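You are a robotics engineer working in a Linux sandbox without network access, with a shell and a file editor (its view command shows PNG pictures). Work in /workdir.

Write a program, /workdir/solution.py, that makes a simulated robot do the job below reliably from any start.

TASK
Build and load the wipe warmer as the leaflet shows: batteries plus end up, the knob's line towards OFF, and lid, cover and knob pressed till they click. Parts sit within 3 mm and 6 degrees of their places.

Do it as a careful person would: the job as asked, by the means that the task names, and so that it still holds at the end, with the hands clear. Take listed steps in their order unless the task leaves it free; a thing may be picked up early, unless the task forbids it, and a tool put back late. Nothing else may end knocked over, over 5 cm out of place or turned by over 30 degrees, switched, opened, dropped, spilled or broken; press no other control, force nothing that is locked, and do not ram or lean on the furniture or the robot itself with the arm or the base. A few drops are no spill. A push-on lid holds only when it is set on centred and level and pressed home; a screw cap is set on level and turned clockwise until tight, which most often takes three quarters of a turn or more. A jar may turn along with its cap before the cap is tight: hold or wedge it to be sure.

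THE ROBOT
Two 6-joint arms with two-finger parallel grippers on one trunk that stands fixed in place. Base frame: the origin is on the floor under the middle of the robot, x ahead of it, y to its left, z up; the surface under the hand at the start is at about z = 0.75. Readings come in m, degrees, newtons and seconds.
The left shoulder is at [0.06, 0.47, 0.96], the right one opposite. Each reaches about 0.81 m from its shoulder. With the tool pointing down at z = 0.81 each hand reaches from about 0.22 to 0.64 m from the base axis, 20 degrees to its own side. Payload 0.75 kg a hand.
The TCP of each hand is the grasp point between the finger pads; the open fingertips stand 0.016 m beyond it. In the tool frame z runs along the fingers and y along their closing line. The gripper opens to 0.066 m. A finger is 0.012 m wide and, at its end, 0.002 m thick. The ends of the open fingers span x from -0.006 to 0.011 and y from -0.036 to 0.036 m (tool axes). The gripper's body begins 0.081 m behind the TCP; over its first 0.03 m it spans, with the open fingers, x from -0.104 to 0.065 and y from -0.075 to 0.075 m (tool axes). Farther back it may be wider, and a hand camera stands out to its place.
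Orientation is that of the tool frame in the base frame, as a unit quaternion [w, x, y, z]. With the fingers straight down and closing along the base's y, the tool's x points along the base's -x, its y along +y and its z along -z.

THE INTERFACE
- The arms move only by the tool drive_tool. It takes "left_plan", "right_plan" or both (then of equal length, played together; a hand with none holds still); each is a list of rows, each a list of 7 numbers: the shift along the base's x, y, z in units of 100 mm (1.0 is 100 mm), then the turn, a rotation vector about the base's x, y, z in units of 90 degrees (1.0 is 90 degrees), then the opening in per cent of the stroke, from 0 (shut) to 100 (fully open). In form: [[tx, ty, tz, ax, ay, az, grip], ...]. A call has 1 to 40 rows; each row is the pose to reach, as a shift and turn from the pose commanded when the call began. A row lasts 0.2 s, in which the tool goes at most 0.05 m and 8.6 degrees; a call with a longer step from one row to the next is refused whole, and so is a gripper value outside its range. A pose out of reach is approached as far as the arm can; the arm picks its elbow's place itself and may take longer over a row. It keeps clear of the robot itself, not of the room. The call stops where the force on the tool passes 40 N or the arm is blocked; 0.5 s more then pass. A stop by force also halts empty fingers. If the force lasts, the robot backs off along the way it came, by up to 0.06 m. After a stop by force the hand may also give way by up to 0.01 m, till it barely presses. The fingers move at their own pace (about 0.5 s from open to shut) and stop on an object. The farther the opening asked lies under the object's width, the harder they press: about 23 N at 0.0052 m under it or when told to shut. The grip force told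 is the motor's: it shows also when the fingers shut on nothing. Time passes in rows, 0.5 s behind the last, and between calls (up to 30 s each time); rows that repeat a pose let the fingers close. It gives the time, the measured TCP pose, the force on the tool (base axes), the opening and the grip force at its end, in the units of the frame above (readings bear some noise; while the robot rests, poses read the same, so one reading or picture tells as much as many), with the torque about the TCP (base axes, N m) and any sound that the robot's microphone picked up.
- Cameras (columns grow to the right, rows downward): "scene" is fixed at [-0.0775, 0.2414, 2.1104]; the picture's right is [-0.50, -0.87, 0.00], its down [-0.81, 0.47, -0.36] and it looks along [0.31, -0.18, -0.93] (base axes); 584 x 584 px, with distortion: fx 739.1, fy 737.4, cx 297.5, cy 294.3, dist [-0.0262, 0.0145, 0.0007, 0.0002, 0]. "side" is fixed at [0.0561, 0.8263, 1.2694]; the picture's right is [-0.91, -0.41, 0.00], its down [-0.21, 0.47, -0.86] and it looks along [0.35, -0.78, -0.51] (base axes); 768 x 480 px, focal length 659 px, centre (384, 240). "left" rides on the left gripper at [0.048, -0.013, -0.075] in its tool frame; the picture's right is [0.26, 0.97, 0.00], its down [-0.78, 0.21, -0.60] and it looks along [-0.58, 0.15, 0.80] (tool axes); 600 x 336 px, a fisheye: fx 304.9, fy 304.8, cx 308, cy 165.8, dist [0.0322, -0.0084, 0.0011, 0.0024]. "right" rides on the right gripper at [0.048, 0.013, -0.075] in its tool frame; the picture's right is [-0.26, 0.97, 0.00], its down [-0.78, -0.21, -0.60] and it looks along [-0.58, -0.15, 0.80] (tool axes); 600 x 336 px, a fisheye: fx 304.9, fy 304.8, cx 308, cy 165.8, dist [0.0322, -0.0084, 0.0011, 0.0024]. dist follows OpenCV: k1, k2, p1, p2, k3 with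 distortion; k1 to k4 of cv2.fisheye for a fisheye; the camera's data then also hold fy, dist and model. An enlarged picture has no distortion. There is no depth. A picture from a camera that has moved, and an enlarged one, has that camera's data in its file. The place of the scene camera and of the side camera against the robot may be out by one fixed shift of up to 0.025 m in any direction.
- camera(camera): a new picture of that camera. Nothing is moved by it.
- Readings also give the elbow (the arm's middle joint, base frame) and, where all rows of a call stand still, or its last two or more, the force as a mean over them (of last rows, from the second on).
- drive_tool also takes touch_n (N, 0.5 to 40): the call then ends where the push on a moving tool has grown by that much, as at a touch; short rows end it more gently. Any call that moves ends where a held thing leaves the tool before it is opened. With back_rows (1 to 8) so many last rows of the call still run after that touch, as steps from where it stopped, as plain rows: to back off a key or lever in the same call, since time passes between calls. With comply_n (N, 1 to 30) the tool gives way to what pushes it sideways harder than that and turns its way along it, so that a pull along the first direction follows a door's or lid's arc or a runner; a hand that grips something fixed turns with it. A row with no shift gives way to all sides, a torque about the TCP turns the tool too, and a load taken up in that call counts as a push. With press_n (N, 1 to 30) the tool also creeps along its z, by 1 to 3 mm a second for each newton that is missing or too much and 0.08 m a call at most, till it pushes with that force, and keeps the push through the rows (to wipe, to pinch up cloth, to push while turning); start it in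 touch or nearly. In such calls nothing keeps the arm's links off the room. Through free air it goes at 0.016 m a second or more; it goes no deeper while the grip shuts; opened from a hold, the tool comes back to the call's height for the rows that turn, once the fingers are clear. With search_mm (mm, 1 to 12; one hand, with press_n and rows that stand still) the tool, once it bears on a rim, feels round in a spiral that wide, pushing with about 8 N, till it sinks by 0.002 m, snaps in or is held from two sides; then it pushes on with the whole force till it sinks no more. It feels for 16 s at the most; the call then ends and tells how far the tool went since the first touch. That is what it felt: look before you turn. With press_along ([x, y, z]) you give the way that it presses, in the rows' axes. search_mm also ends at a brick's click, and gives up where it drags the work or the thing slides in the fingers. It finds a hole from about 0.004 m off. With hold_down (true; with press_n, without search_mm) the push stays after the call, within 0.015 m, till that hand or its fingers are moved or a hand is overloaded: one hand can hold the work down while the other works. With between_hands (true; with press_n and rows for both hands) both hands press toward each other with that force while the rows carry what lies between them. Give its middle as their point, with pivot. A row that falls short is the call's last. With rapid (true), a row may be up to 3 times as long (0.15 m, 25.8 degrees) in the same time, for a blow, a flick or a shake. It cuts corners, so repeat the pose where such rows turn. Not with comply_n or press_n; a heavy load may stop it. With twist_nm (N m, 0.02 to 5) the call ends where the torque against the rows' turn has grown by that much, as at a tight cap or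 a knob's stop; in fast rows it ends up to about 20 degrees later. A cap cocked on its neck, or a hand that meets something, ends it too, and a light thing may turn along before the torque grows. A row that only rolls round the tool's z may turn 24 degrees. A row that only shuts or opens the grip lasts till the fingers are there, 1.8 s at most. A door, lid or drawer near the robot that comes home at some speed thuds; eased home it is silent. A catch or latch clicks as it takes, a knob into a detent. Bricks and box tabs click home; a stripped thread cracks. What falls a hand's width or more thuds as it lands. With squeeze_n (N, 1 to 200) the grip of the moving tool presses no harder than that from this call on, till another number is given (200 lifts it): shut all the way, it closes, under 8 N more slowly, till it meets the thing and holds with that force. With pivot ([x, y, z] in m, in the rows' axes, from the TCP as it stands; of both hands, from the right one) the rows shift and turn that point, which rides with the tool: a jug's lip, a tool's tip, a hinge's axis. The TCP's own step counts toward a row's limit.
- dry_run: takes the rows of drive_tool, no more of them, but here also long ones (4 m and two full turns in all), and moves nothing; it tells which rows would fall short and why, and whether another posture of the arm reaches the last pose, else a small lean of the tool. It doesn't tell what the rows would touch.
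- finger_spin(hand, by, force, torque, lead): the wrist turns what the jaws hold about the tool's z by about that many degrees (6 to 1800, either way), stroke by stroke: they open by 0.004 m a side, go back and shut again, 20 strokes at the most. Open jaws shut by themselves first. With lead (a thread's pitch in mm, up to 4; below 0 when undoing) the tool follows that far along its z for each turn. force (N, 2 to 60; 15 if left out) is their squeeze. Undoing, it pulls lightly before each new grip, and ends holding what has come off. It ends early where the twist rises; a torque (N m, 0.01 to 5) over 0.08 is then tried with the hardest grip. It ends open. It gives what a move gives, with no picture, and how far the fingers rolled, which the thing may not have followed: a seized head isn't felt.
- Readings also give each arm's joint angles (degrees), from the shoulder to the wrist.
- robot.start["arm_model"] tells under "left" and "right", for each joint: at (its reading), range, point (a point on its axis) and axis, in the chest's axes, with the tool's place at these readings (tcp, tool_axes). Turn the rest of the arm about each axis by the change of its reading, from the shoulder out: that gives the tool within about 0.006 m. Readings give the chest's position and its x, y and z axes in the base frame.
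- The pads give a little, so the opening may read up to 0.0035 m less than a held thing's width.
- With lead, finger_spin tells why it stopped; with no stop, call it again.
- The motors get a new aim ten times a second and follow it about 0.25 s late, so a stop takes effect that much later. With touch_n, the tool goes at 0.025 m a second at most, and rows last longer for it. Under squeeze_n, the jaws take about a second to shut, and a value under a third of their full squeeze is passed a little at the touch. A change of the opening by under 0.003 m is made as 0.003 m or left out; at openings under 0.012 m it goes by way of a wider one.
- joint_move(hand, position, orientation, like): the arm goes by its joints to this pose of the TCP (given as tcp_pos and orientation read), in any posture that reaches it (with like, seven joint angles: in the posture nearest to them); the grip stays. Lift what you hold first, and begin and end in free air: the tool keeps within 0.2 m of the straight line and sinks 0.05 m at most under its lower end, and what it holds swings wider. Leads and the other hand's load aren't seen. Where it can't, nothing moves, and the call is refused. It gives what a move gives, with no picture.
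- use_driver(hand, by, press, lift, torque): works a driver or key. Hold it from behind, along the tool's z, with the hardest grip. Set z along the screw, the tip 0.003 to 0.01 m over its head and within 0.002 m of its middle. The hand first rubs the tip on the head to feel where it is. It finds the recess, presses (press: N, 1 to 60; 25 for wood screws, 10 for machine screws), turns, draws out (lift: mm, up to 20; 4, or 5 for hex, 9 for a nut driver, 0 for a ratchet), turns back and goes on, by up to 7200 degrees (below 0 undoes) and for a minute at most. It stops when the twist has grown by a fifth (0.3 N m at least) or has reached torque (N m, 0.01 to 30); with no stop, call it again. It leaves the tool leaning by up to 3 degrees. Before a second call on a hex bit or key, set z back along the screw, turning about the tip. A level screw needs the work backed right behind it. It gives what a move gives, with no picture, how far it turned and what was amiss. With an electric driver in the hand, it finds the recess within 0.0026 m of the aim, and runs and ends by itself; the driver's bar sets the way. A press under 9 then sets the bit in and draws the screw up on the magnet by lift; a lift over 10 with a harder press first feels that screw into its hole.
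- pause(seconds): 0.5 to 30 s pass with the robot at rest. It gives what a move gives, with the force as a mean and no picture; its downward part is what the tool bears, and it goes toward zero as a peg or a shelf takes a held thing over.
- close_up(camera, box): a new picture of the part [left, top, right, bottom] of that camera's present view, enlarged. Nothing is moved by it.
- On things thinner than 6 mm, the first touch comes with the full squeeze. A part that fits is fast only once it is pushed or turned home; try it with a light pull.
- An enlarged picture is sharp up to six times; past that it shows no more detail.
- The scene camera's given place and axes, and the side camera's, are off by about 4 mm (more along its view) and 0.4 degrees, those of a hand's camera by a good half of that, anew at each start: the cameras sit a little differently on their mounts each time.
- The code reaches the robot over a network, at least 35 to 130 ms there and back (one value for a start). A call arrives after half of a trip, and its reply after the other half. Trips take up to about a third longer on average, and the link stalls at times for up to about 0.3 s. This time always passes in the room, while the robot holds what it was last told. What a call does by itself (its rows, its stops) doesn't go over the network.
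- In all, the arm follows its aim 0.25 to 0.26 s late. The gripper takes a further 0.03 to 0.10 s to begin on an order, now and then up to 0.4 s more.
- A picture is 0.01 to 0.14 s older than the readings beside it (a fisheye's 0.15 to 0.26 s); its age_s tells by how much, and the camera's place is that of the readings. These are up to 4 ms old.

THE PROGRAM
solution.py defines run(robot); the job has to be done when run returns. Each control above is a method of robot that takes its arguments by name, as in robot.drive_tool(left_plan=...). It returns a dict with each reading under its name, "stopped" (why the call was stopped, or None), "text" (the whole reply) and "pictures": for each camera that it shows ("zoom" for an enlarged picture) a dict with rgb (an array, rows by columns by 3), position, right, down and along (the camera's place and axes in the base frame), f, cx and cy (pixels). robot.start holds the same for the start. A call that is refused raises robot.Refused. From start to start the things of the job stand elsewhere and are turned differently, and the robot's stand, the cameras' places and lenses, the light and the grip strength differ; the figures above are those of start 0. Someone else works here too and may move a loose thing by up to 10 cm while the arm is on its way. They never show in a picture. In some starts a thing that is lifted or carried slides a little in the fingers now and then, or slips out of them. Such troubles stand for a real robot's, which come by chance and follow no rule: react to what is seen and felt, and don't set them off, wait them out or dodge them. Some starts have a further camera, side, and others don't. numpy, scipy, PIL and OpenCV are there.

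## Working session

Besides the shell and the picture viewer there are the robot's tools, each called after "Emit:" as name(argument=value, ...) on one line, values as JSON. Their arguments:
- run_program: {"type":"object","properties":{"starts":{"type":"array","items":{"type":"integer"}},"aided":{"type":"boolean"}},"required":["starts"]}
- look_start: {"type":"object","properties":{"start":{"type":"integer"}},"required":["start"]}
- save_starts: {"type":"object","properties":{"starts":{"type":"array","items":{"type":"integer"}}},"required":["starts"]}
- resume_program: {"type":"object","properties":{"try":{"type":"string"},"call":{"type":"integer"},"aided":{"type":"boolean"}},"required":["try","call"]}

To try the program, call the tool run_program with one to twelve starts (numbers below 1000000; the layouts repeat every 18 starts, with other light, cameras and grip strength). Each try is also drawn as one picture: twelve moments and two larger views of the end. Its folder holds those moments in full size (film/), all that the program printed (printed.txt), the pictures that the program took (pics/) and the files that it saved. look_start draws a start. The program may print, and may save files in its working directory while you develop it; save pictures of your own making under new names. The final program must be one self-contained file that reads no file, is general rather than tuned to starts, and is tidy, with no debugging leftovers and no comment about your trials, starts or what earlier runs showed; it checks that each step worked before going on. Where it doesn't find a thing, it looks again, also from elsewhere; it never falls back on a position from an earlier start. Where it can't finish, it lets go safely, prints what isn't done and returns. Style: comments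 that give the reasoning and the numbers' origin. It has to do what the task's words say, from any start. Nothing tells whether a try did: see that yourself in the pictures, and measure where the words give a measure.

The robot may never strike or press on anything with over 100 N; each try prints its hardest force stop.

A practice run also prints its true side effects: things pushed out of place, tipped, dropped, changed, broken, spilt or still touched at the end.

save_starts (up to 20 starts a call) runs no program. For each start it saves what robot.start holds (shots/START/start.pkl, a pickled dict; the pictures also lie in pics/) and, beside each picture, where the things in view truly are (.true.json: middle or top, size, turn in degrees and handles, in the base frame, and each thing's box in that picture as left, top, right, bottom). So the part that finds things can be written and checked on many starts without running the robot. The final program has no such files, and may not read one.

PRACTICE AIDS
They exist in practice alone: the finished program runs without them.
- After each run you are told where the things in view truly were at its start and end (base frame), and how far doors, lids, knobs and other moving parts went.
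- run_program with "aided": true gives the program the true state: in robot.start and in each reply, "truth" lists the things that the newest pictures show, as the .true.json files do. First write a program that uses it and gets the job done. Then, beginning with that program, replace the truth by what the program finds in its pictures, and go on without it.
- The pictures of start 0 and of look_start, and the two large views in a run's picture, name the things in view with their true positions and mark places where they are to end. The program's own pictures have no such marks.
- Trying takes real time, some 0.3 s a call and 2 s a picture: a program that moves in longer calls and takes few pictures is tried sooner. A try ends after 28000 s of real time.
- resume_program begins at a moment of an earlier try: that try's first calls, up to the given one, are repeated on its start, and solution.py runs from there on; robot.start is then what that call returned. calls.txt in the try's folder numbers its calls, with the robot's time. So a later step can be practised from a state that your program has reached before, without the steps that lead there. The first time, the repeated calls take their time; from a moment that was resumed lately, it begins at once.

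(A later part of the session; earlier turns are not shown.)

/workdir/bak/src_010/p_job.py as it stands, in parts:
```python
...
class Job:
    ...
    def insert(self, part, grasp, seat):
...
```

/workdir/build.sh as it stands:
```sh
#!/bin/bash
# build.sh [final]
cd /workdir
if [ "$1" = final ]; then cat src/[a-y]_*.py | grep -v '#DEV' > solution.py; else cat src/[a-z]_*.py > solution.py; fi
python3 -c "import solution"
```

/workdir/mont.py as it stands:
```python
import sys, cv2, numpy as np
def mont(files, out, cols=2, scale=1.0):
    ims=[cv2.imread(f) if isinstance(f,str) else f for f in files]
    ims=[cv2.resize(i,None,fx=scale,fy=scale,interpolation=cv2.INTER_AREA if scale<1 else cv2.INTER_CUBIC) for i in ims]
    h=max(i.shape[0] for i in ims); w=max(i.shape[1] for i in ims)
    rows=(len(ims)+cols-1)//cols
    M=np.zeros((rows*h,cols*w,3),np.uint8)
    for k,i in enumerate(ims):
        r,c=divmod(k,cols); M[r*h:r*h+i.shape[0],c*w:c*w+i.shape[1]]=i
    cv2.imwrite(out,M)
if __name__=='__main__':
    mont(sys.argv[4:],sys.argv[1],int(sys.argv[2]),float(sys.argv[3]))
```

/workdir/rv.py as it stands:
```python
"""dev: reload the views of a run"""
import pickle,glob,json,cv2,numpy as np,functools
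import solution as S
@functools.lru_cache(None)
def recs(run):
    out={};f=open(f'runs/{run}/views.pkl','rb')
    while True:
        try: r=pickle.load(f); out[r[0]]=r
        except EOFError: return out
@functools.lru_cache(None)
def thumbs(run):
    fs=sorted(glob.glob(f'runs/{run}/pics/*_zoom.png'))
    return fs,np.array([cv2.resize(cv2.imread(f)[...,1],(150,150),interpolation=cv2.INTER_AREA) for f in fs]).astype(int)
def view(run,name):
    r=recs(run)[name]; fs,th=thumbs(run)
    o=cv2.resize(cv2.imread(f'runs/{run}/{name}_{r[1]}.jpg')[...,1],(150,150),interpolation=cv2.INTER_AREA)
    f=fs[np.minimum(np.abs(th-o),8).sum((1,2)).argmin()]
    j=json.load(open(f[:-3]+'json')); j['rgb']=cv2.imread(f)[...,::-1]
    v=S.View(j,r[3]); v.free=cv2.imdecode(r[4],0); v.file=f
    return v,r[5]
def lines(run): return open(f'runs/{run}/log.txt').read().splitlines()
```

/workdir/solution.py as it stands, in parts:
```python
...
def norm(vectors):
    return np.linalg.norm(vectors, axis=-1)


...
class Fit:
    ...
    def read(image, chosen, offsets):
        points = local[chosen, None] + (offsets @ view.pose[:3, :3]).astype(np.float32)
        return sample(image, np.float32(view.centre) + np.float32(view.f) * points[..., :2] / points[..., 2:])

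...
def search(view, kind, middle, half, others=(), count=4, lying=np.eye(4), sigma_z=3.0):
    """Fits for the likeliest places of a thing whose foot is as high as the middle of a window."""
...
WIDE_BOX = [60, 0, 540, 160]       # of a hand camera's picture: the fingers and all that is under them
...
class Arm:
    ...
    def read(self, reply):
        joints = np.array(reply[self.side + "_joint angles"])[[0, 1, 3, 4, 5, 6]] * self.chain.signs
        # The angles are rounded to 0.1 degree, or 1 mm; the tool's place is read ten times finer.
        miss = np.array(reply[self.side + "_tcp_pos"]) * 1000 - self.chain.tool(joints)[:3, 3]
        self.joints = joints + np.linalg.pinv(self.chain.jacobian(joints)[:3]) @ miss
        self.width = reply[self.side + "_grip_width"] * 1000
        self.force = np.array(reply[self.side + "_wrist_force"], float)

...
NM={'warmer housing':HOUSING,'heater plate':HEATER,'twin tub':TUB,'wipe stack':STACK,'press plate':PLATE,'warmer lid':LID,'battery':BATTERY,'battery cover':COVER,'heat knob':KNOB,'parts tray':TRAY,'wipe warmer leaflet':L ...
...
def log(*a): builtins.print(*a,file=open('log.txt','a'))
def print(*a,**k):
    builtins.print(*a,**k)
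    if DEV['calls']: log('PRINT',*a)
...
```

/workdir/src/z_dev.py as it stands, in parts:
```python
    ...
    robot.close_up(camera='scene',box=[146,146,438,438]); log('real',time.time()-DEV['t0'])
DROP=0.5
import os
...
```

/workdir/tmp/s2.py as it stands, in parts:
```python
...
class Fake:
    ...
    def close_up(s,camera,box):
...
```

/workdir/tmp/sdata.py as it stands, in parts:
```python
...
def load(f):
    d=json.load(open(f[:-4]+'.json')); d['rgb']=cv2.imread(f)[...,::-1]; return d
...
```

```bash
cd /workdir && grep -B3 "left the tool" runs/*/log.txt | grep -v PRINT | cut -c1-200; for r in 103 95; do echo "#### $r"; grep -E "=====|PRINT|DROPPED|loose|hunt \[| part " runs/017_start$r/log.txt | sed 's/array//g' | cut -c1-200 | awk '/DROPPED/{buf=""} {buf=buf"\n"$0} END{print buf}' | head -12; done
```

```text
runs/015_start78/log.txt-c187 382s ===== press plate right 0.18 0.00 44
runs/015_start78/log.txt-c189 389s v066 part 0.95 190.59 [ 1.5 -2.3 0.1 -0.2 -0.4 0. ]
runs/015_start78/log.txt-c191 392s v067 part 0.93 179.44 [-0.9 0.1 0.3 -0.1 0.3 0.1]
runs/015_start78/log.txt:   !! 193 ['stopped in row 7 (right hand): the held thing left the tool; the commanded pose is now the measured one']
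--
runs/017_start105/log.txt-c151 426s ===== wipe stack left 0.90 0.00 53
runs/017_start105/log.txt-c153 436s v050 part 1.00 121.35 [-0.7 -1. 1.8 -0.7 0.7 0.1]
runs/017_start105/log.txt-c155 439s v051 part 0.99 105.43 [ 0.5 0.3 -0.8 0. -1. 0.1]
runs/017_start105/log.txt:   !! 157 ['stopped in row 8 (left hand): the held thing left the tool; the commanded pose is now the measured one']
--
runs/017_start107/log.txt-c72 205s ===== twin tub left 0.13 0.00 15.20
runs/017_start107/log.txt-c74 212s v025 part 0.89 395.36 [-0.2 0.2 -0.9 -0. -0.5 0.3]
runs/017_start107/log.txt-c76 215s v026 part 0.84 319.46 [-1.2 -0.2 -1.5 -0.1 0.6 -0. ]
runs/017_start107/log.txt:   !! 79 ['stopped in row 8 (left hand): the held thing left the tool; the commanded pose is now the measured one']
--
runs/017_start107/log.txt-c263 635s ===== press plate right 0.27 0.00 22
runs/017_start107/log.txt-c265 643s v086 part 0.93 196.77 [ 1.6 0. -0.2 -0.3 -0.6 0.4]
runs/017_start107/log.txt-c268 647s v087 part 0.89 169.00 [-0.6 -1.1 0.5 0.5 -0. -0.3]
runs/017_start107/log.txt:   !! 272 ['stopped in row 6 (right hand): the held thing left the tool; the commanded pose is now the measured one']
#### 103

DROPPED at row 9 of 22
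PRINT Press plate, attempt 1: injected drop
c239 627s loose [(([ 367., -260., 761.]), 39.0, 180), (([411., 43., 803.]), -94.0, 0)]
c245 657s v075 hunt [ 373.8 -265.3] [(0.67, 327, ([ 367.7, -263.8, 770.3]), 2), (0.67, 327, ([ 367.6, -263.8, 770.3]), 2), (0.67, 328, ([ 367.6, -263.7, 770.4]), 2)]
c251 695s v078 hunt [ 369.3 -200.3] [(0.62, 309, ([ 368.2, -263.8, 769.5]), 3), (0.62, 308, ([ 368.2, -263.8, 769.5]), 3), (0.62, 308, ([ 368.2, -263.8, 769.5]), 3)]
c257 733s v081 hunt [408.5 -35.7] [(0.63, 236, ([416.1, 33.1, 814.3]), 6), (0.56, 314, ([407.9, -32.1, 811.7]), 1), (0.56, 312, ([407.9, -32.1, 811.7]), 1)]
c263 772s v084 hunt [ 390. -354.3] [(0.6, 317, ([ 366.9, -264.1, 770.2]), 6), (0.6, 316, ([ 366.9, -264. , 770.3]), 6), (0.59, 316, ([ 366.9, -264.1, 770.3]), 6)]
c270 817s v087 hunt [469.8 258.4] [(0.57, 48, ([621.9, 107.4, 775.2]), 27), (0.57, 49, ([622.6, 107.7, 775.1]), 26), (0.54, 102, ([595. , 127.5, 790.1]), 5)]
c277 851s ===== press plate right 0.22 0.00 44
c279 869s v090 part 0.69 137.77 [-0. -0.7 2. -0.4 1.2 -0.1]
c281 873s v091 part 0.57 104.64 [-0.4 -0.6 0.1 -0.3 0.7 -0.2]
#### 95

DROPPED at row 7 of 24
PRINT Press plate, attempt 1: injected drop
c213 431s loose [(([ 328., -411., 761.]), -100.0, 0), (([ 446., -411., 761.]), 71.0, 180)]
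c219 461s v069 hunt [ 333. -414.2] [(0.84, 183, ([ 330.2, -414.2, 749.1]), 6), (0.82, 174, ([ 330.4, -414.4, 749.4]), 8), (0.81, 174, ([ 330.4, -414.5, 749.4]), 8)]
c225 499s v072 hunt [ 443. -262.5] [(0.61, 79, ([ 393.4, -130.6, 782.5]), 4), (0.61, 140, ([ 395.9, -122.7, 817.1]), 20), (0.56, 293, ([ 447.1, -416. , 765. ]), 2)]
c231 536s v075 hunt [392.4 -38.5] [(0.53, 307, ([394.4, -40.1, 819.4]), 4), (0.53, 153, ([403.2, 34.1, 806.7]), 3), (0.52, 304, ([394.4, -40.1, 819.5]), 4)]
c238 582s v078 hunt [518.2 231.9] [(0.52, 127, ([651.5, 103.7, 821.6]), 36), (0.52, 70, ([662.4, 343. , 814.2]), 4), (0.51, 90, ([666.2, 93.1, 802.9]), 37)]
c245 623s v081 hunt [ 416.1 -338.3] [(0.96, 156, ([ 328.3, -414.7, 752. ]), 1), (0.63, 287, ([ 447.8, -416.2, 766.2]), 3), (0.61, 278, ([ 448.3, -414.6, 765.2]), 5)]
c258 680s v084 hunt [711.5 309.8] [(0.49, 87, ([785.5, 142.9, 785.5]), 36), (0.47, 222, ([706.6, 288. , 761.6]), 8), (0.46, 85, ([785.9, 143.7, 786. ]), 33)]
c258 680s ===== press plate right 1.47 10.00 44
c261 722s v087 part 0.68 145.83 [-3.1 -2.3 4.5 -2. 2.7 -0.1]
```

```bash
cd /workdir && cat > tmp/hunts.py <<'E'
import sys,glob,re,pickle,numpy as np
sys.path.insert(0,'.')
import solution as S
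for d in sorted(sum([glob.glob(f'runs/{r}_*') for r in sys.argv[1:]],[])):
    try: f=open(d+'/cases.pkl','rb')
    except: continue
    L=open(d+'/log.txt').read().splitlines()
    while True:
        try: c=pickle.load(f)
        except EOFError: break
        if not c['names']: continue
        l=[x for x in L if c['names'][0]+' hunt' in x][0]
        m=re.search(r'\[\(([\d.]+), (\d+), array\(\[([^\]]*)\]\), (\d+)',l)
        T=[t for t in c['truth'] if S.NM.get(t['name']) and S.NM[t['name']].name==c['kind']]
        if not m or not T: continue
        p=np.array([float(x) for x in m[3].split(',')]); p[2]-=c['table'][2,3]-750
        t=min(T,key=lambda t:np.linalg.norm(np.array(t['centre'])*1e3-p))
        if float(m[1])>.66: print(d[9:],c['names'][0],c['kind'],m[1],m[2],'err',p-np.array(t['centre'])*1e3,'tilt',m[4],t['tilt'])
E
python3 tmp/hunts.py 017 | awk '{k=$1 $3 $4 $NF; if(c[k]++<2) print}'
```

```text
start103 v014 heater plate 0.92 485 err [ 5.7 -2.5 -0.8] tilt 0 0
start103 v028 twin tub 0.9 1246 err [ 6.1 -3.2 -0.2] tilt 18 17
start103 v042 wipe stack 0.93 300 err [ 5.2 -3.5 -2.3] tilt 0 0
start103 v045 wipe stack 0.99 334 err [ 6.  -3.4 -1.2] tilt 1 0
start103 v075 press plate 0.67 327 err [ 0.7 -3.8 10.3] tilt 2 180
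start103 v093 press plate 0.69 328 err [ 0.6 -3.6 10.3] tilt 3 180
start105 v014 heater plate 0.87 467 err [-3.1  0.5  0.5] tilt 19 20
start105 v036 wipe stack 0.97 367 err [-3.2  1.5 -0.5] tilt 11 11
start105 v039 wipe stack 0.99 277 err [-1.8  0.1 -0.7] tilt 11 11
start105 v053 wipe stack 0.97 323 err [-2.9  0.1 -0.9] tilt 0 0
start105 v075 press plate 0.95 506 err [-2.2  1.3  1.2] tilt 0 0
start105 v099 battery 0.9 225 err [-1.6  1.3  2.4] tilt 0 0
start105 v126 battery 0.85 207 err [-2.8  2.1  0.9] tilt 89 90
start105 v139 battery 0.82 200 err [-2.7  2.3  1.1] tilt 89 90
start105 v143 battery 0.87 193 err [-1.9  1.6  0.6] tilt 90 90
start105 v147 battery 0.89 190 err [-1.6  1.5  0.1] tilt 90 90
start107 v014 heater plate 0.93 554 err [0.3 0.7 1. ] tilt 0 0
start107 v028 twin tub 0.87 1331 err [0.8 1.6 0.3] tilt 0 0
start107 v042 wipe stack 0.99 357 err [ 0.4  1.  -0.6] tilt 1 0
start107 v045 wipe stack 0.97 198 err [1.4 1.9 0.5] tilt 1 0
start107 v089 press plate 0.85 269 err [ 1.3  1.1 -4.2] tilt 1 0
start107 v095 press plate 0.85 413 err [ 0.5  0.6 -2.9] tilt 0 0
start107 v110 lid 0.84 802 err [1.  1.8 0.2] tilt 1 0
start107 v134 battery 0.72 57 err [21.2  8.  10.6] tilt 92 0
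start107 v137 battery 0.82 204 err [ 1.8 -0.9 -1. ] tilt 3 0
start93 v039 wipe stack 0.93 144 err [ -38.5 -150.2   28.5] tilt 7 0
start93 v051 wipe stack 0.84 202 err [-0.5  3.7 14.3] tilt 1 0
start95 v031 heater plate 0.94 530 err [ 7.3 -0.5 -2.1] tilt 1 0
start95 v069 press plate 0.84 183 err [ 2.2 -3.2 -9.3] tilt 6 0
start95 v081 press plate 0.96 156 err [ 0.3 -3.7 -6.4] tilt 1 0
```

```bash
cd /workdir && sed -i 's/^DROP=0.5/DROP=0.0/' src/z_dev.py && ./build.sh
```

```text
(no output)
```

Emit:
run_program(starts=[108,109,110,111,112,113,114,115,116])

```text
start 108: the program ran to its end; ended at 614 s after 308 calls; force stops 0; side effects: none; picture: runs/018_start108/film.png
truly, at the start (base frame, m): warmer housing middle [0.378, 0.006, 0.788], turned 6.0 degrees; heater plate middle [0.353, 0.368, 0.767], turned -93.0 degrees; twin tub middle [0.473, 0.359, 0.776], turned 89.0 degrees; wipe stack middle [0.345, 0.236, 0.769], turned -93.0 degrees; press plate middle [0.288, -0.33, 0.761], turned -98.0 degrees; wipe stack middle [0.485, 0.228, 0.769], turned -93.0 degrees; press plate middle [0.426, -0.35, 0.761], turned -98.0 degrees; battery middle [0.281, -0.139, 0.779], turned -98.0 degrees; battery middle [0.345, -0.148, 0.779], turned -98.0 degrees; warmer lid middle [0.448, -0.216, 0.77], turned -98.0 degrees; battery cover middle [0.301, -0.204, 0.764], turned -98.0 degrees; heat knob middle [0.292, -0.267, 0.763], turned -98.0 degrees; parts tray middle [0.37, -0.253, 0.757], turned -98.0 degrees; parts tray middle [0.42, 0.314, 0.757], turned -93.0 degrees; wipe warmer leaflet middle [0.658, -0.01, 0.883], turned -94.0 degrees; wet wipe middle [0.659, -0.288, 0.759], its own corners [[0.671, -0.269, 0.756], [0.707, -0.249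, 0.753], [0.607, -0.331, 0.772], [0.615, -0.344, 0.75]], 27% lying open
truly, at the end (base frame, m): warmer housing middle [0.353, -0.018, 0.788], turned -10.0 degrees; heater plate middle [0.316, -0.012, 0.771], turned 170.0 degrees; twin tub middle [0.315, -0.012, 0.784], turned -9.0 degrees; wipe stack middle [0.35, -0.018, 0.781], turned 170.0 degrees; press plate middle [0.351, -0.017, 0.803], turned -9.0 degrees; wipe stack middle [0.281, -0.006, 0.781], turned 171.0 degrees; press plate middle [0.282, -0.005, 0.803], turned -9.0 degrees; battery middle [0.427, -0.026, 0.803], turned -100.0 degrees; battery middle [0.432, 0.004, 0.803], turned -71.0 degrees; warmer lid middle [0.315, -0.011, 0.824], turned -10.0 degrees; battery cover middle [0.43, -0.011, 0.824], turned -10.0 degrees; heat knob middle [0.421, -0.066, 0.823], turned -10.0 degrees
truly, parts that move: yellow bottle lid turns from 0 (shut) to 150 (open) degrees: -0 at the start, -0 to -0 on the way, -0 at the end
The wipe warmer is built and loaded.

start 109: the program ran to its end; ended at 735 s after 360 calls; force stops 0; side effects: none; picture: runs/018_start109/film.png
truly, at the start (base frame, m): warmer housing middle [0.411, 0.016, 0.788], turned 108.0 degrees; heater plate middle [0.305, 0.369, 0.767], turned -90.0 degrees; twin tub middle [0.445, 0.368, 0.776], turned -90.0 degrees; wipe stack middle [0.305, 0.237, 0.769], turned -90.0 degrees; press plate middle [0.315, -0.377, 0.761], turned -92.0 degrees; wipe stack middle [0.445, 0.236, 0.769], turned -90.0 degrees; press plate middle [0.454, -0.382, 0.761], turned -92.0 degrees; battery middle [0.287, -0.188, 0.779], turned -92.0 degrees; battery middle [0.352, -0.19, 0.779], turned -92.0 degrees; warmer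 lid middle [0.462, -0.246, 0.77], turned -92.0 degrees; battery cover middle [0.314, -0.251, 0.764], turned -92.0 degrees; heat knob middle [0.312, -0.314, 0.763], turned -92.0 degrees; parts tray middle [0.388, -0.292, 0.757], turned -92.0 degrees; parts tray middle [0.375, 0.319, 0.757], turned -90.0 degrees; wipe warmer leaflet middle [0.646, 0.025, 0.883], turned -88.0 degrees; wet wipe middle [0.678, -0.261, 0.759], its own corners [[0.689, -0.241, 0.756], [0.723, -0.217, 0.753], [0.631, -0.308, 0.772], [0.64, -0.321, 0.75]], 27% lying open
truly, at the end (base frame, m): warmer housing middle [0.293, -0.008, 0.788], turned 103.0 degrees; heater plate middle [0.301, -0.045, 0.771], turned -77.0 degrees; twin tub middle [0.301, -0.046, 0.784], turned -77.0 degrees; wipe stack middle [0.293, -0.011, 0.781], turned -77.0 degrees; press plate middle [0.294, -0.012, 0.803], turned -78.0 degrees; wipe stack middle [0.308, -0.081, 0.781], turned 103.0 degrees; press plate middle [0.309, -0.08, 0.803], turned -77.0 degrees; battery middle [0.242, 0.057, 0.803], turned -88.0 degrees; battery middle [0.272, 0.064, 0.803], turned -59.0 degrees; warmer lid middle [0.302, -0.045, 0.824], turned -77.0 degrees; battery cover middle [0.257, 0.061, 0.824], turned -78.0 degrees; heat knob middle [0.312, 0.073, 0.823], turned 102.0 degrees
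truly, parts that move: navy bottle lid turns from 0 (shut) to 150 (open) degrees: -0 at the start, -0 to -0 on the way, -0 at the end; navy bottle lid turns from 0 (shut) to 150 (open) degrees: -0 at the start, -0 to -0 on the way, -0 at the end; yellow bottle lid turns from 0 (shut) to 150 (open) degrees: -0 at the start, -0 to -0 on the way, -0 at the end; navy bottle lid turns from 0 (shut) to 150 (open) degrees: -0 at the start, -0 to -0 on the way, -0 at the end
Battery, attempt 1: the battery sticks 36 mm over its seat
The wipe warmer is built and loaded.

start 110: the program ran to its end; ended at 736 s after 376 calls; force stops 0; side effects: none; picture: runs/018_start110/film.png
truly, at the start (base frame, m): warmer housing middle [0.458, 0.069, 0.788], turned 38.0 degrees; heater plate middle [0.324, 0.425, 0.767], turned -77.0 degrees; twin tub middle [0.461, 0.456, 0.776], turned -77.0 degrees; wipe stack middle [0.353, 0.296, 0.769], turned -77.0 degrees; press plate middle [0.483, -0.307, 0.761], turned -76.0 degrees; wipe stack middle [0.49, 0.327, 0.769], turned -77.0 degrees; press plate middle [0.619, -0.273, 0.761], turned -76.0 degrees; battery middle [0.403, -0.134, 0.779], turned -76.0 degrees; battery middle [0.466, -0.118, 0.779], turned -76.0 degrees; warmer lid middle [0.587, -0.141, 0.77], turned -76.0 degrees; battery cover middle [0.447, -0.186, 0.764], turned -76.0 degrees; heat knob middle [0.463, -0.248, 0.763], turned -76.0 degrees; parts tray middle [0.529, -0.205, 0.757], turned -76.0 degrees; parts tray middle [0.404, 0.392, 0.757], turned -77.0 degrees
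truly, at the end (base frame, m): warmer housing middle [0.435, 0.023, 0.788], turned 174.0 degrees; heater plate middle [0.473, 0.018, 0.771], turned -6.0 degrees; twin tub middle [0.473, 0.018, 0.784], turned -6.0 degrees; wipe stack middle [0.439, 0.023, 0.781], turned -7.0 degrees; press plate middle [0.508, 0.014, 0.803], turned -6.0 degrees; wipe stack middle [0.509, 0.013, 0.781], turned -6.0 degrees; press plate middle [0.439, 0.023, 0.803], turned -6.0 degrees; battery middle [0.356, -0.004, 0.803], turned -61.0 degrees; battery middle [0.359, 0.026, 0.803], turned -63.0 degrees; warmer lid middle [0.473, 0.019, 0.824], turned -6.0 degrees; battery cover middle [0.358, 0.011, 0.824], turned -6.0 degrees; heat knob middle [0.364, 0.067, 0.823], turned 175.0 degrees
truly, parts that move: yellow bottle lid turns from 0 (shut) to 150 (open) degrees: -0 at the start, -0 to -0 on the way, -0 at the end; cream bottle lid turns from 0 (shut) to 150 (open) degrees: -0 at the start, -0 to -0 on the way, -0 at the end
Wipe stack, attempt 1: the wipe stack is not where it was expected
The wipe warmer is built and loaded.

start 111: the program ran to its end; ended at 631 s after 311 calls; force stops 0; side effects: none; picture: runs/018_start111/film.png
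truly, at the start (base frame, m): warmer housing middle [0.374, 0.049, 0.788], turned 114.0 degrees; heater plate middle [0.264, 0.38, 0.767], turned -83.0 degrees; twin tub middle [0.403, 0.396, 0.776], turned -83.0 degrees; wipe stack middle [0.279, 0.249, 0.769], turned -83.0 degrees; press plate middle [0.334, -0.327, 0.761], turned -84.0 degrees; wipe stack middle [0.418, 0.265, 0.769], turned -83.0 degrees; press plate middle [0.473, -0.311, 0.761], turned -84.0 degrees; battery middle [0.278, -0.144, 0.779], turned -84.0 degrees; battery middle [0.343, -0.137, 0.779], turned -84.0 degrees; warmer lid middle [0.46, -0.176, 0.77], turned -84.0 degrees; battery cover middle [0.315, -0.202, 0.764], turned -84.0 degrees; heat knob middle [0.322, -0.265, 0.763], turned -84.0 degrees; parts tray middle [0.394, -0.231, 0.757], turned -84.0 degrees; parts tray middle [0.339, 0.339, 0.757], turned -83.0 degrees; wipe warmer leaflet middle [0.622, 0.069, 0.883], turned -83.0 degrees
truly, at the end (base frame, m): warmer housing middle [0.311, 0.045, 0.788], turned 130.0 degrees; heater plate middle [0.336, 0.015, 0.771], turned -50.0 degrees; twin tub middle [0.335, 0.016, 0.784], turned -49.0 degrees; wipe stack middle [0.313, 0.042, 0.781], turned 131.0 degrees; press plate middle [0.313, 0.043, 0.803], turned -50.0 degrees; wipe stack middle [0.359, -0.011, 0.781], turned 131.0 degrees; press plate middle [0.358, -0.01, 0.803], turned -50.0 degrees; battery middle [0.236, 0.079, 0.803], turned -58.0 degrees; battery middle [0.258, 0.099, 0.803], turned -64.0 degrees; warmer lid middle [0.335, 0.016, 0.824], turned -50.0 degrees; battery cover middle [0.247, 0.089, 0.824], turned -50.0 degrees; heat knob middle [0.29, 0.125, 0.823], turned 130.0 degrees
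truly, parts that move: yellow bottle lid turns from 0 (shut) to 150 (open) degrees: -0 at the start, -0 to -0 on the way, -0 at the end
The wipe warmer is built and loaded.

start 112: the program ran to its end; ended at 673 s after 329 calls; force stops 0; side effects: none; picture: runs/018_start112/film.png
truly, at the start (base frame, m): warmer housing middle [0.439, -0.064, 0.788], turned 8.0 degrees; heater plate middle [0.486, 0.306, 0.767], turned -106.0 degrees; twin tub middle [0.621, 0.267, 0.776], turned -106.0 degrees; wipe stack middle [0.45, 0.179, 0.769], turned -106.0 degrees; press plate middle [0.301, -0.447, 0.761], turned -107.0 degrees; wipe stack middle [0.585, 0.14, 0.769], turned -106.0 degrees; press plate middle [0.435, -0.489, 0.761], turned -107.0 degrees; battery middle [0.324, -0.257, 0.779], turned -107.0 degrees; battery middle [0.386, -0.276, 0.779], turned -107.0 degrees; warmer lid middle [0.477, -0.359, 0.77], turned -107.0 degrees; battery cover middle [0.334, -0.325, 0.764], turned -107.0 degrees; heat knob middle [0.315, -0.385, 0.763], turned -107.0 degrees; parts tray middle [0.394, -0.384, 0.757], turned -107.0 degrees; parts tray middle [0.54, 0.239, 0.757], turned -106.0 degrees; wipe warmer leaflet middle [0.722, -0.143, 0.883], turned -104.0 degrees; wet wipe middle [0.678, -0.427, 0.759], its own corners [[0.694, -0.411, 0.756], [0.733, -0.397, 0.753], [0.62, -0.46, 0.772], [0.625, -0.475, 0.75]], 27% lying open
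truly, at the end (base frame, m): warmer housing middle [0.41, -0.081, 0.788], turned -5.0 degrees; heater plate middle [0.372, -0.078, 0.771], turned 175.0 degrees; twin tub middle [0.372, -0.078, 0.784], turned 175.0 degrees; wipe stack middle [0.338, -0.074, 0.781], turned 175.0 degrees; press plate middle [0.407, -0.08, 0.803], turned -5.0 degrees; wipe stack middle [0.408, -0.081, 0.781], turned 174.0 degrees; press plate middle [0.337, -0.074, 0.803], turned -6.0 degrees; battery middle [0.487, -0.053, 0.803], turned -83.0 degrees; battery middle [0.484, -0.083, 0.803], turned -87.0 degrees; warmer lid middle [0.372, -0.078, 0.824], turned -5.0 degrees; battery cover middle [0.486, -0.068, 0.824], turned -5.0 degrees; heat knob middle [0.481, -0.124, 0.823], turned -4.0 degrees
truly, parts that move: yellow bottle lid turns from 0 (shut) to 150 (open) degrees: -0 at the start, -0 to -0 on the way, -0 at the end
The wipe warmer is built and loaded.

start 113: the program ran to its end; ended at 882 s after 389 calls; force stops 0; side effects: none; picture: runs/018_start113/film.png
truly, at the start (base frame, m): warmer housing middle [0.482, -0.053, 0.788], turned -69.0 degrees; heater plate middle [0.454, 0.295, 0.767], turned -100.0 degrees; twin tub middle [0.592, 0.272, 0.776], turned -100.0 degrees; wipe stack middle [0.432, 0.165, 0.769], turned -100.0 degrees; press plate middle [0.328, -0.411, 0.761], turned -100.0 degrees; wipe stack middle [0.57, 0.141, 0.769], turned -100.0 degrees; press plate middle [0.466, -0.434, 0.761], turned -100.0 degrees; battery middle [0.325, -0.22, 0.779], turned -100.0 degrees; battery middle [0.389, -0.231, 0.779], turned -100.0 degrees; warmer lid middle [0.491, -0.301, 0.77], turned -100.0 degrees; battery cover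 middle [0.344, -0.286, 0.764], turned -100.0 degrees; heat knob middle [0.334, -0.348, 0.763], turned -100.0 degrees; parts tray middle [0.412, -0.336, 0.757], turned -100.0 degrees; parts tray middle [0.515, 0.234, 0.757], turned -100.0 degrees
truly, at the end (base frame, m): warmer housing middle [0.378, -0.053, 0.788], turned -103.0 degrees; heater plate middle [0.386, -0.015, 0.771], turned 77.0 degrees; twin tub middle [0.386, -0.016, 0.784], turned -103.0 degrees; wipe stack middle [0.393, 0.019, 0.781], turned -103.0 degrees; press plate middle [0.393, 0.018, 0.803], turned -102.0 degrees; wipe stack middle [0.379, -0.051, 0.781], turned -102.0 degrees; press plate middle [0.379, -0.05, 0.803], turned -102.0 degrees; battery middle [0.396, -0.134, 0.803], turned -138.0 degrees; battery middle [0.367, -0.127, 0.803], turned -91.0 degrees; warmer lid middle [0.386, -0.015, 0.824], turned -102.0 degrees; battery cover middle [0.381, -0.13, 0.824], turned -102.0 degrees; heat knob middle [0.326, -0.118, 0.823], turned -103.0 degrees
truly, parts that move: yellow bottle lid turns from 0 (shut) to 150 (open) degrees: -0 at the start, -0 to -0 on the way, -0 at the end; cream bottle lid turns from 0 (shut) to 150 (open) degrees: -0 at the start, -0 to -0 on the way, -0 at the end; navy bottle lid turns from 0 (shut) to 150 (open) degrees: -0 at the start, -0 to -0 on the way, -0 at the end
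Heater plate, attempt 1: the housing is not where it was expected
Press plate, attempt 1: stopped in row 8 (right hand): the held thing left the tool; the commanded pose is now the measured one
Press plate, attempt 2: neither arm can bring the press plate to its place
Press plate, attempt 3: neither arm can bring the press plate to its place
The wipe warmer is built and loaded.

start 114: the program ran to its end; ended at 663 s after 356 calls; force stops 0; side effects: none; picture: runs/018_start114/film.png
truly, at the start (base frame, m): warmer housing middle [0.458, -0.042, 0.788], turned -131.0 degrees; heater plate middle [0.425, 0.327, 0.767], turned -99.0 degrees; twin tub middle [0.563, 0.306, 0.776], turned -99.0 degrees; wipe stack middle [0.405, 0.196, 0.769], turned -99.0 degrees; press plate middle [0.287, -0.415, 0.761], turned -102.0 degrees; wipe stack middle [0.544, 0.175, 0.769], turned -99.0 degrees; press plate middle [0.424, -0.444, 0.761], turned -102.0 degrees; battery middle [0.293, -0.223, 0.779], turned -102.0 degrees; battery middle [0.356, -0.237, 0.779], turned -102.0 degrees; warmer lid middle [0.455, -0.311, 0.77], turned -102.0 degrees; battery cover middle [0.309, -0.29, 0.764], turned -102.0 degrees; heat knob middle [0.296, -0.352, 0.763], turned -102.0 degrees; parts tray middle [0.374, -0.343, 0.757], turned -102.0 degrees; parts tray middle [0.487, 0.267, 0.757], turned -99.0 degrees
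truly, at the end (base frame, m): warmer housing middle [0.343, -0.031, 0.788], turned -94.0 degrees; heater plate middle [0.347, 0.006, 0.771], turned -94.0 degrees; twin tub middle [0.346, 0.006, 0.784], turned -94.0 degrees; wipe stack middle [0.349, 0.041, 0.781], turned -94.0 degrees; press plate middle [0.348, 0.04, 0.803], turned -94.0 degrees; wipe stack middle [0.343, -0.029, 0.781], turned -94.0 degrees; press plate middle [0.343, -0.028, 0.803], turned -94.0 degrees; battery middle [0.372, -0.109, 0.803], turned -127.0 degrees; battery middle [0.342, -0.106, 0.803], turned -87.0 degrees; warmer lid middle [0.346, 0.006, 0.824], turned -94.0 degrees; battery cover middle [0.357, -0.108, 0.824], turned -95.0 degrees; heat knob middle [0.301, -0.103, 0.823], turned -95.0 degrees
truly, parts that move: cream bottle lid turns from 0 (shut) to 150 (open) degrees: -0 at the start, -0 to -0 on the way, -0 at the end; navy bottle lid turns from 0 (shut) to 150 (open) degrees: -0 at the start, -0 to -0 on the way, -0 at the end
Battery, attempt 1: the fingers did not get to their place
The wipe warmer is built and loaded.

start 115: the program ran to its end; ended at 611 s after 322 calls; force stops 0; side effects: none; picture: runs/018_start115/film.png
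truly, at the start (base frame, m): warmer housing middle [0.345, 0.128, 0.788], turned 61.0 degrees; heater plate middle [0.242, 0.45, 0.767], turned -78.0 degrees; twin tub middle [0.379, 0.48, 0.776], turned -78.0 degrees; wipe stack middle [0.27, 0.321, 0.769], turned -78.0 degrees; press plate middle [0.4, -0.307, 0.761], turned -77.0 degrees; wipe stack middle [0.407, 0.351, 0.769], turned -78.0 degrees; press plate middle [0.536, -0.276, 0.761], turned -77.0 degrees; battery middle [0.324, -0.132, 0.779], turned -77.0 degrees; battery middle [0.387, -0.117, 0.779], turned -77.0 degrees; warmer lid middle [0.508, -0.143, 0.77], turned -77.0 degrees; battery cover middle [0.367, -0.186, 0.764], turned -77.0 degrees; heat knob middle [0.381, -0.247, 0.763], turned -77.0 degrees; parts tray middle [0.448, -0.206, 0.757], turned -77.0 degrees; parts tray middle [0.321, 0.416, 0.757], turned -78.0 degrees; wipe warmer leaflet middle [0.63, 0.177, 0.883], turned -78.0 degrees; wet wipe middle [0.715, -0.098, 0.759], its own corners [[0.722, -0.077, 0.756], [0.751, -0.047, 0.753], [0.677, -0.153, 0.772], [0.688, -0.164, 0.75]], 27% lying open
truly, at the end (base frame, m): warmer housing middle [0.353, -0.011, 0.788], turned 10.0 degrees; heater plate middle [0.315, -0.018, 0.771], turned -170.0 degrees; twin tub middle [0.316, -0.017, 0.784], turned -170.0 degrees; wipe stack middle [0.349, -0.011, 0.781], turned -171.0 degrees; press plate middle [0.351, -0.011, 0.803], turned 10.0 degrees; wipe stack middle [0.282, -0.022, 0.781], turned -171.0 degrees; press plate middle [0.282, -0.022, 0.803], turned -170.0 degrees; battery middle [0.426, 0.007, 0.803], turned -91.0 degrees; battery middle [0.421, 0.036, 0.803], turned -54.0 degrees; warmer lid middle [0.316, -0.018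, 0.824], turned 10.0 degrees; battery cover middle [0.424, 0.021, 0.824], turned 10.0 degrees; heat knob middle [0.433, -0.034, 0.823], turned 10.0 degrees
truly, parts that move: yellow bottle lid turns from 0 (shut) to 150 (open) degrees: -0 at the start, -0 to -0 on the way, -0 at the end; cream bottle lid turns from 0 (shut) to 150 (open) degrees: -0 at the start, -0 to -0 on the way, -0 at the end; navy bottle lid turns from 0 (shut) to 150 (open) degrees: -0 at the start, -0 to -0 on the way, -0 at the end
The wipe warmer is built and loaded.

start 116: the program ran to its end; ended at 1354 s after 487 calls; force stops 0; side effects: none; picture: runs/018_start116/film.png
truly, at the start (base frame, m): warmer housing middle [0.41, 0.105, 0.788], turned 88.0 degrees; heater plate middle [0.31, 0.468, 0.767], turned -79.0 degrees; twin tub middle [0.447, 0.495, 0.776], turned -79.0 degrees; wipe stack middle [0.335, 0.338, 0.769], turned -79.0 degrees; press plate middle [0.433, -0.281, 0.761], turned -80.0 degrees; wipe stack middle [0.472, 0.365, 0.769], turned -79.0 degrees; press plate middle [0.571, -0.255, 0.761], turned -80.0 degrees; battery middle [0.365, -0.102, 0.779], turned -80.0 degrees; battery middle [0.428, -0.09, 0.779], turned -80.0 degrees; warmer lid middle [0.548, -0.121, 0.77], turned -80.0 degrees; battery cover middle [0.405, -0.158, 0.764], turned -80.0 degrees; heat knob middle [0.417, -0.22, 0.763], turned -80.0 degrees; parts tray middle [0.486, -0.181, 0.757], turned -80.0 degrees
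truly, at the end (base frame, m): warmer housing middle [0.398, 0.019, 0.788], turned -171.0 degrees; heater plate middle [0.437, 0.024, 0.771], turned 9.0 degrees; twin tub middle [0.436, 0.024, 0.784], turned 9.0 degrees; wipe stack middle [0.402, 0.018, 0.781], turned 8.0 degrees; press plate middle [0.402, 0.019, 0.803], turned 9.0 degrees; wipe stack middle [0.471, 0.029, 0.781], turned 8.0 degrees; press plate middle [0.471, 0.029, 0.803], turned 9.0 degrees; battery middle [0.325, 0.003, 0.803], turned -52.0 degrees; battery middle [0.358, -0.113, 0.767], turned 34.0 degrees; warmer lid middle [0.436, 0.024, 0.824], turned 9.0 degrees; battery cover middle [0.405, -0.158, 0.764], turned -80.0 degrees; heat knob middle [0.417, -0.22, 0.763], turned -80.0 degrees
truly, parts that move: yellow bottle lid turns from 0 (shut) to 150 (open) degrees: -0 at the start, -0 to -0 on the way, -0 at the end; navy bottle lid turns from 0 (shut) to 150 (open) degrees: -0 at the start, -0 to -0 on the way, -0 at the end
Twin tub, attempt 1: stopped in row 7 (left hand): the held thing left the tool; the commanded pose is now the measured one
Battery, attempt 1: stopped in row 7 (right hand): the held thing left the tool; the commanded pose is now the measured one
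Battery, attempt 2: the fingers did not get to their place
Battery, attempt 1: stopped in row 8 (right hand): the held thing left the tool; the commanded pose is now the measured one
Battery, attempt 2: neither arm can bring the battery to its place
Battery, attempt 3: neither arm can bring the battery to its place
Battery, attempt 4: neither arm can bring the battery to its place
Battery, attempt 5: neither arm can bring the battery to its place
Not done, these are not in: battery, battery cover, knob
```

```bash
cd /workdir && for r in 109 110 113 114 116; do echo "#### $r"; grep -v -E "hunt$|!!" runs/018_start$r/log.txt | grep -B4 -A5 -E "PRINT.*attempt [12]" | grep -v -E "findh|found" | sed 's/array//g' | cut -c1-170 ; done
```

```text
#### 109
c229 472s hop 0 [ 1.9 -0.9 -5.1] [0.8 1.9 0.9]
c230 474s down 35.89 [ 1.3 1.1 13.4]
c231 476s push 6 [-1.1 -1.3 4.3] 24.80
c232 477s push 12 [-0.9 -2.1 9.4] 24.80
PRINT Battery, attempt 1: the battery sticks 36 mm over its seat
c243 496s loose []
c249 522s v086 hunt [ 353.8 -191.1] [(0.9, 224, ([ 353.4, -190.1, 777.8]), 1), (0.9, 224, ([ 353.4, -190.2, 777.8]), 1), (0.9, 223, ([ 353.4, -190.1, 777.8]), 1)]
c249 522s ===== battery right 0.55 5.00 26
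#### 110
c74 176s v026 sits 0.84 345.26 [-0.1 -1.1 -0.2 -0.2 0.2 -0. ]
c74 176s ===== wipe stack left 0.78 0.00 53
c76 184s v027 part 1.00 111.66 [-3.8 3.6 2.3 -0. -0.3 1. ]
c78 187s v028 part 0.23 25.55 [-2. -1.1 -1.4 -0. 0.1 -0.8]
PRINT Wipe stack, attempt 1: the wipe stack is not where it was expected
c83 194s loose []
c89 221s v030 hunt [445.1 413.5] [(0.99, 240, ([358. , 294.4, 765.6]), 1), (0.99, 362, ([444.1, 412.7, 765.1]), 0), (0.99, 362, ([444.1, 412.7, 765.1]), 0)]
c89 221s ===== wipe stack left 0.78 0.00 53
#### 113
c25 73s == slide right [75. 20.8 65.6] 15.00 [-110. 20. 0. 0. 0. -30.]
c27 101s v011 hous 0.91 391.40 [-0.5 -0.1 -1. -0. 0.2 -0.1]
c29 104s v012 hous 0.09 22.72 [-0.6 0.5 1.1 -0. 0. 0.2]
c29 104s v013 hous 0.13 32.82 [-3.2 0.9 -0.9 -0. 0.2 -1. ]
PRINT Heater plate, attempt 1: the housing is not where it was expected
c34 113s loose []
c40 142s v015 hunt [460.4 293.6] [(0.93, 529, ([462.3, 294.7, 763.1]), 1), (0.93, 528, ([462.3, 294.7, 763.1]), 1), (0.93, 528, ([462.3, 294.7, 763.1]), 1)]
c40 142s ===== heater plate left 2.48 15.00 5
--
c188 434s v065 sits 0.97 130.93 [-0.4 -0.2 -1.1 0.2 0.2 -0.1]
c188 434s ===== press plate right 0.48 0.00 22
c190 442s v066 part 0.98 199.16 [-0.9 -1.3 -0.5 -0.4 -0.4 -0.3]
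c192 445s v067 part 0.91 168.75 [-0.5 0.1 0.8 -0.1 -0.1 0.1]
PRINT Press plate, attempt 1: stopped in row 8 (right hand): the held thing left the tool; the commanded pose is now the measured one
c202 460s loose []
c208 489s v069 hunt [ 470.9 -435.7] [(0.92, 164, ([ 470.6, -438.4, 751.4]), 7), (0.9, 164, ([ 470.8, -438.7, 750.9]), 7), (0.9, 156, ([ 470.7, -439. , 750.9]), 10)]
c208 489s ===== press plate left inf 50.18 22
PRINT Press plate, attempt 2: neither arm can bring the press plate to its place
c213 511s loose []
c219 541s v073 hunt [ 470.9 -435.1] [(0.89, 154, ([ 471. , -439.2, 750.3]), 10), (0.89, 156, ([ 470.7, -439.1, 750.4]), 10), (0.88, 287, ([ 470.5, -437.7, 752.3]), 1)]
c219 541s ===== press plate left inf 50.18 22
#### 114
c222 413s v079 hous 0.96 221.36 [ 0.2 0.5 0.2 -0. 0.1 -0.1]
c222 413s v080 sits 0.97 317.54 [ 0.2 -0.3 1.2 0.4 0.5 0.3]
c222 413s ===== battery right 0.32 0.00 26
c224 419s v081 part 0.91 91.42 [0. 0.7 0.8 0. 0. 0. ]
PRINT Battery, attempt 1: the fingers did not get to their place
c232 430s loose []
c238 456s v083 hunt [ 361.5 -235.1] [(0.92, 227, ([ 323.3, -238. , 773.1]), 1), (0.91, 185, ([ 362.2, -234.9, 772.8]), 1), (0.91, 225, ([ 323.3, -238. , 773.1]), 1)]
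c238 456s ===== battery right 0.32 0.00 26
#### 116
c48 132s v018 sits 0.92 116.60 [ 0.1 -0.1 -0.2 0.2 0.2 0.3]
c48 132s ===== twin tub left 0.09 0.00 15.20
c50 139s v019 part 0.92 409.01 [ 1.9 -0.2 1.6 -0.2 -1. 0. ]
c52 142s v020 part 0.84 309.99 [-0.8 0.1 -0.8 0.2 0.7 -0. ]
PRINT Twin tub, attempt 1: stopped in row 7 (left hand): the held thing left the tool; the commanded pose is now the measured one
c62 157s loose []
c68 187s v022 hunt [446.4 494.5] [(0.83, 1275, ([447.7, 495.3, 776. ]), 1), (0.83, 1275, ([447.6, 495.3, 776.1]), 1), (0.83, 1272, ([447.7, 495.4, 776. ]), 1)]
c68 187s ===== twin tub left 0.09 0.00 15.20
--
c296 607s v101 sits 0.90 277.94 [-0.1 0.5 1.2 -0.8 0.3 0.6]
c296 607s ===== battery right 0.33 0.00 26
c298 614s v102 part 0.91 91.75 [-3. 1.1 0.6 0.2 -0.1 0. ]
c301 618s v103 part 0.88 127.44 [ 0.3 -1. -0.9 -0.1 -0.7 -0.1]
PRINT Battery, attempt 1: stopped in row 7 (right hand): the held thing left the tool; the commanded pose is now the measured one
c311 631s loose []
c317 660s v105 hunt [ 364.3 -103.9] [(0.87, 178, ([425.4, -91.6, 777.7]), 1), (0.87, 178, ([425.4, -91.6, 777.7]), 1), (0.87, 214, ([ 361.3, -102.5, 777.8]), 1)]
c317 660s ===== battery right 0.33 0.00 26
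c319 692s v108 part 0.90 85.37 [ 0.2 -1.5 0.1 -0.3 0. -0. ]
PRINT Battery, attempt 2: the fingers did not get to their place
c327 704s loose []
c333 733s v110 hunt [ 364.2 -103.8] [(0.88, 219, ([ 361.5, -102.6, 777.8]), 1), (0.88, 217, ([ 361.6, -102.6, 777.7]), 1), (0.88, 217, ([ 361.5, -102.6, 777.8]), 1)]
c333 733s ===== battery right 0.33 0.00 26
--
c364 810s v120 sits 0.88 46.02 [ 0.7 0.9 -1.2 0. -0. -0. ]
c364 810s ===== battery right 0.32 0.00 26
c366 815s v121 part 0.92 92.60 [-0.2 -1.3 0.2 -0.3 -0.1 -0. ]
c368 818s v122 part 0.84 120.95 [ 0.3 -0.3 0.7 0.1 -0.5 -0.1]
PRINT Battery, attempt 1: stopped in row 8 (right hand): the held thing left the tool; the commanded pose is now the measured one
c378 832s loose []
c384 862s v124 hunt [429. -89.4] [(0.69, 253, ([ 354.6, -115. , 765.3]), 89), (0.69, 252, ([ 354.7, -115. , 765.4]), 90), (0.69, 249, ([ 354.6, -114.9, 765.4]), 89)]
c391 904s v127 hunt [398.2 16.3] [(0.78, 129, ([ 357.3, -113.8, 764.8]), 90), (0.57, 79, ([343.9, -96. , 751.5]), 29), (0.54, 67, ([340.3, -83.7, 772.1]), 81)]
c398 944s v130 hunt [ 487.3 -184.1] [(0.54, 100, ([ 357.4, -117.4, 775.3]), 42), (0.5, 64, ([359.7, -79.7, 754.5]), 92), (0.5, 65, ([360. , -79.9, 754.8]), 93)]
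c405 981s v133 hunt [388.2 430.3] []
c418 1003s v136 hunt [ 371.2 -136. ] [(0.78, 183, ([ 354.4, -113.9, 765.5]), 88), (0.78, 183, ([ 354.4, -113.9, 765.5]), 88), (0.78, 183, ([ 354.4, -113.9, 765.5]), 88)]
c418 1003s ===== battery left inf 50.18 26
PRINT Battery, attempt 2: neither arm can bring the battery to its place
c423 1030s loose []
c429 1060s v140 hunt [429. -89.4] [(0.8, 296, ([ 355.1, -114.9, 766. ]), 89), (0.8, 295, ([ 355.1, -114.9, 766. ]), 89), (0.8, 295, ([ 355.1, -114.9, 766. ]), 90)]
c429 1060s ===== battery left inf 50.18 26
```

```bash
cd /workdir && sed -n 319,324p runs/018_start116/calls.txt | cut -c1-420; ls runs/018_start116 | grep -v jpg; python3 mont.py tmp/m.png 3 0.6 runs/018_start116/v108_*.jpg runs/018_start116/v111_*.jpg runs/018_start116/v114_*.jpg runs/018_start114/v081_*.jpg runs/018_start116/v141_*.jpg runs/018_start113/v070_*.jpg
```

```text
319 692.0 s close_up
320 695.2 s drive_tool
321 696.6 s drive_tool
322 698.0 s drive_tool
323 704.1 s drive_tool
324 704.2 s close_up
calls.txt
cases.pkl
film
film.png
log.txt
pics
printed.txt
solution.py
views.pkl
```

View /workdir/tmp/m.png

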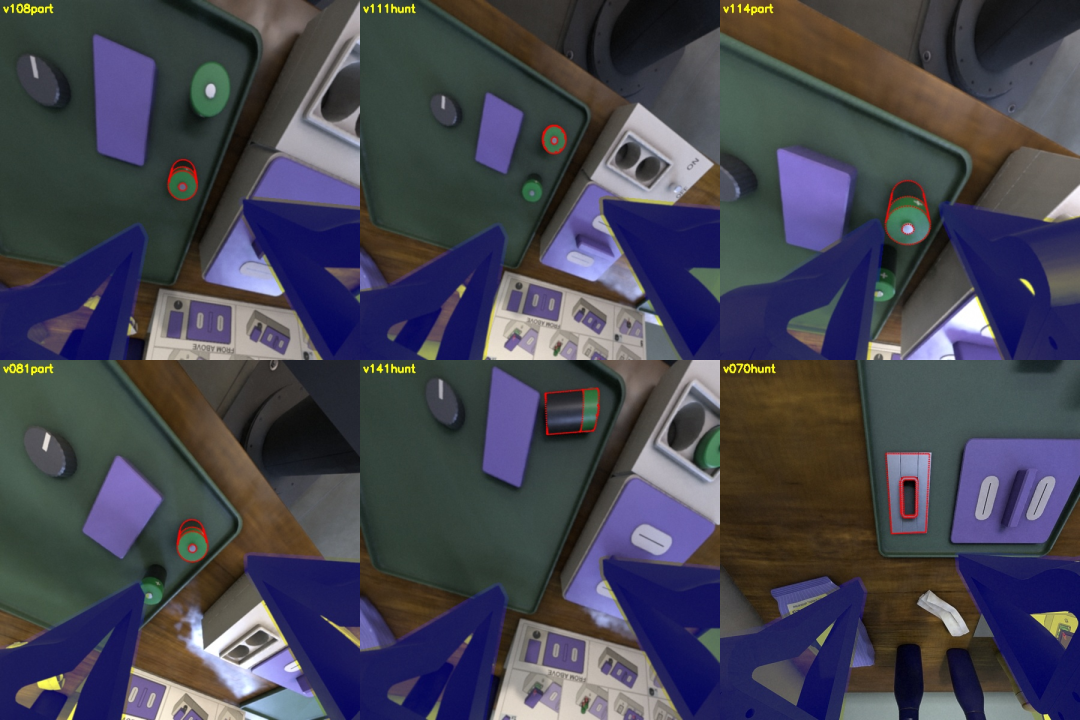

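```bash
cd /workdir && cat >> solution.py <<'E'

def run(robot):
    builtins.print([l for l in robot.start['text'].split('\n') if not l.startswith(('left','chest'))])
    p=robot.close_up(camera='right',box=WIDE_BOX)['pictures']['zoom']; cv2.imwrite('a.png',p['rgb'][...,::-1])
    p=robot.close_up(camera='scene',box=[220,220,420,420])['pictures']['zoom']; cv2.imwrite('b.png',p['rgb'][...,::-1])
E
grep -E "calibrated" runs/018_start116/log.txt; python3 - <<'E'
import rv,solution as S
r=rv.recs('018_start116')
for n in ('v108','v121','v122'): print(n,r[n][3][:3,3],r[n][5][0][:3,3])
E
```

```text
c22 73s calibrated 3.33 [ 0.5 0.4 -0.6 -1.6 0.4 4.2] [-1.1 0.1 -0. 1.6 1.9 -0.6] [-3. 9.9 -7.8 -0. 0.2 -0.1]
v108 [ 381.6 -111.6  946.9] [425.6 -92.8 752.8]
v121 [ 383.1 -112.2  938.3] [425.4 -92.9 752.8]
v122 [ 380.6 -114.   878.5] [425.7 -93.2 753.5]
```

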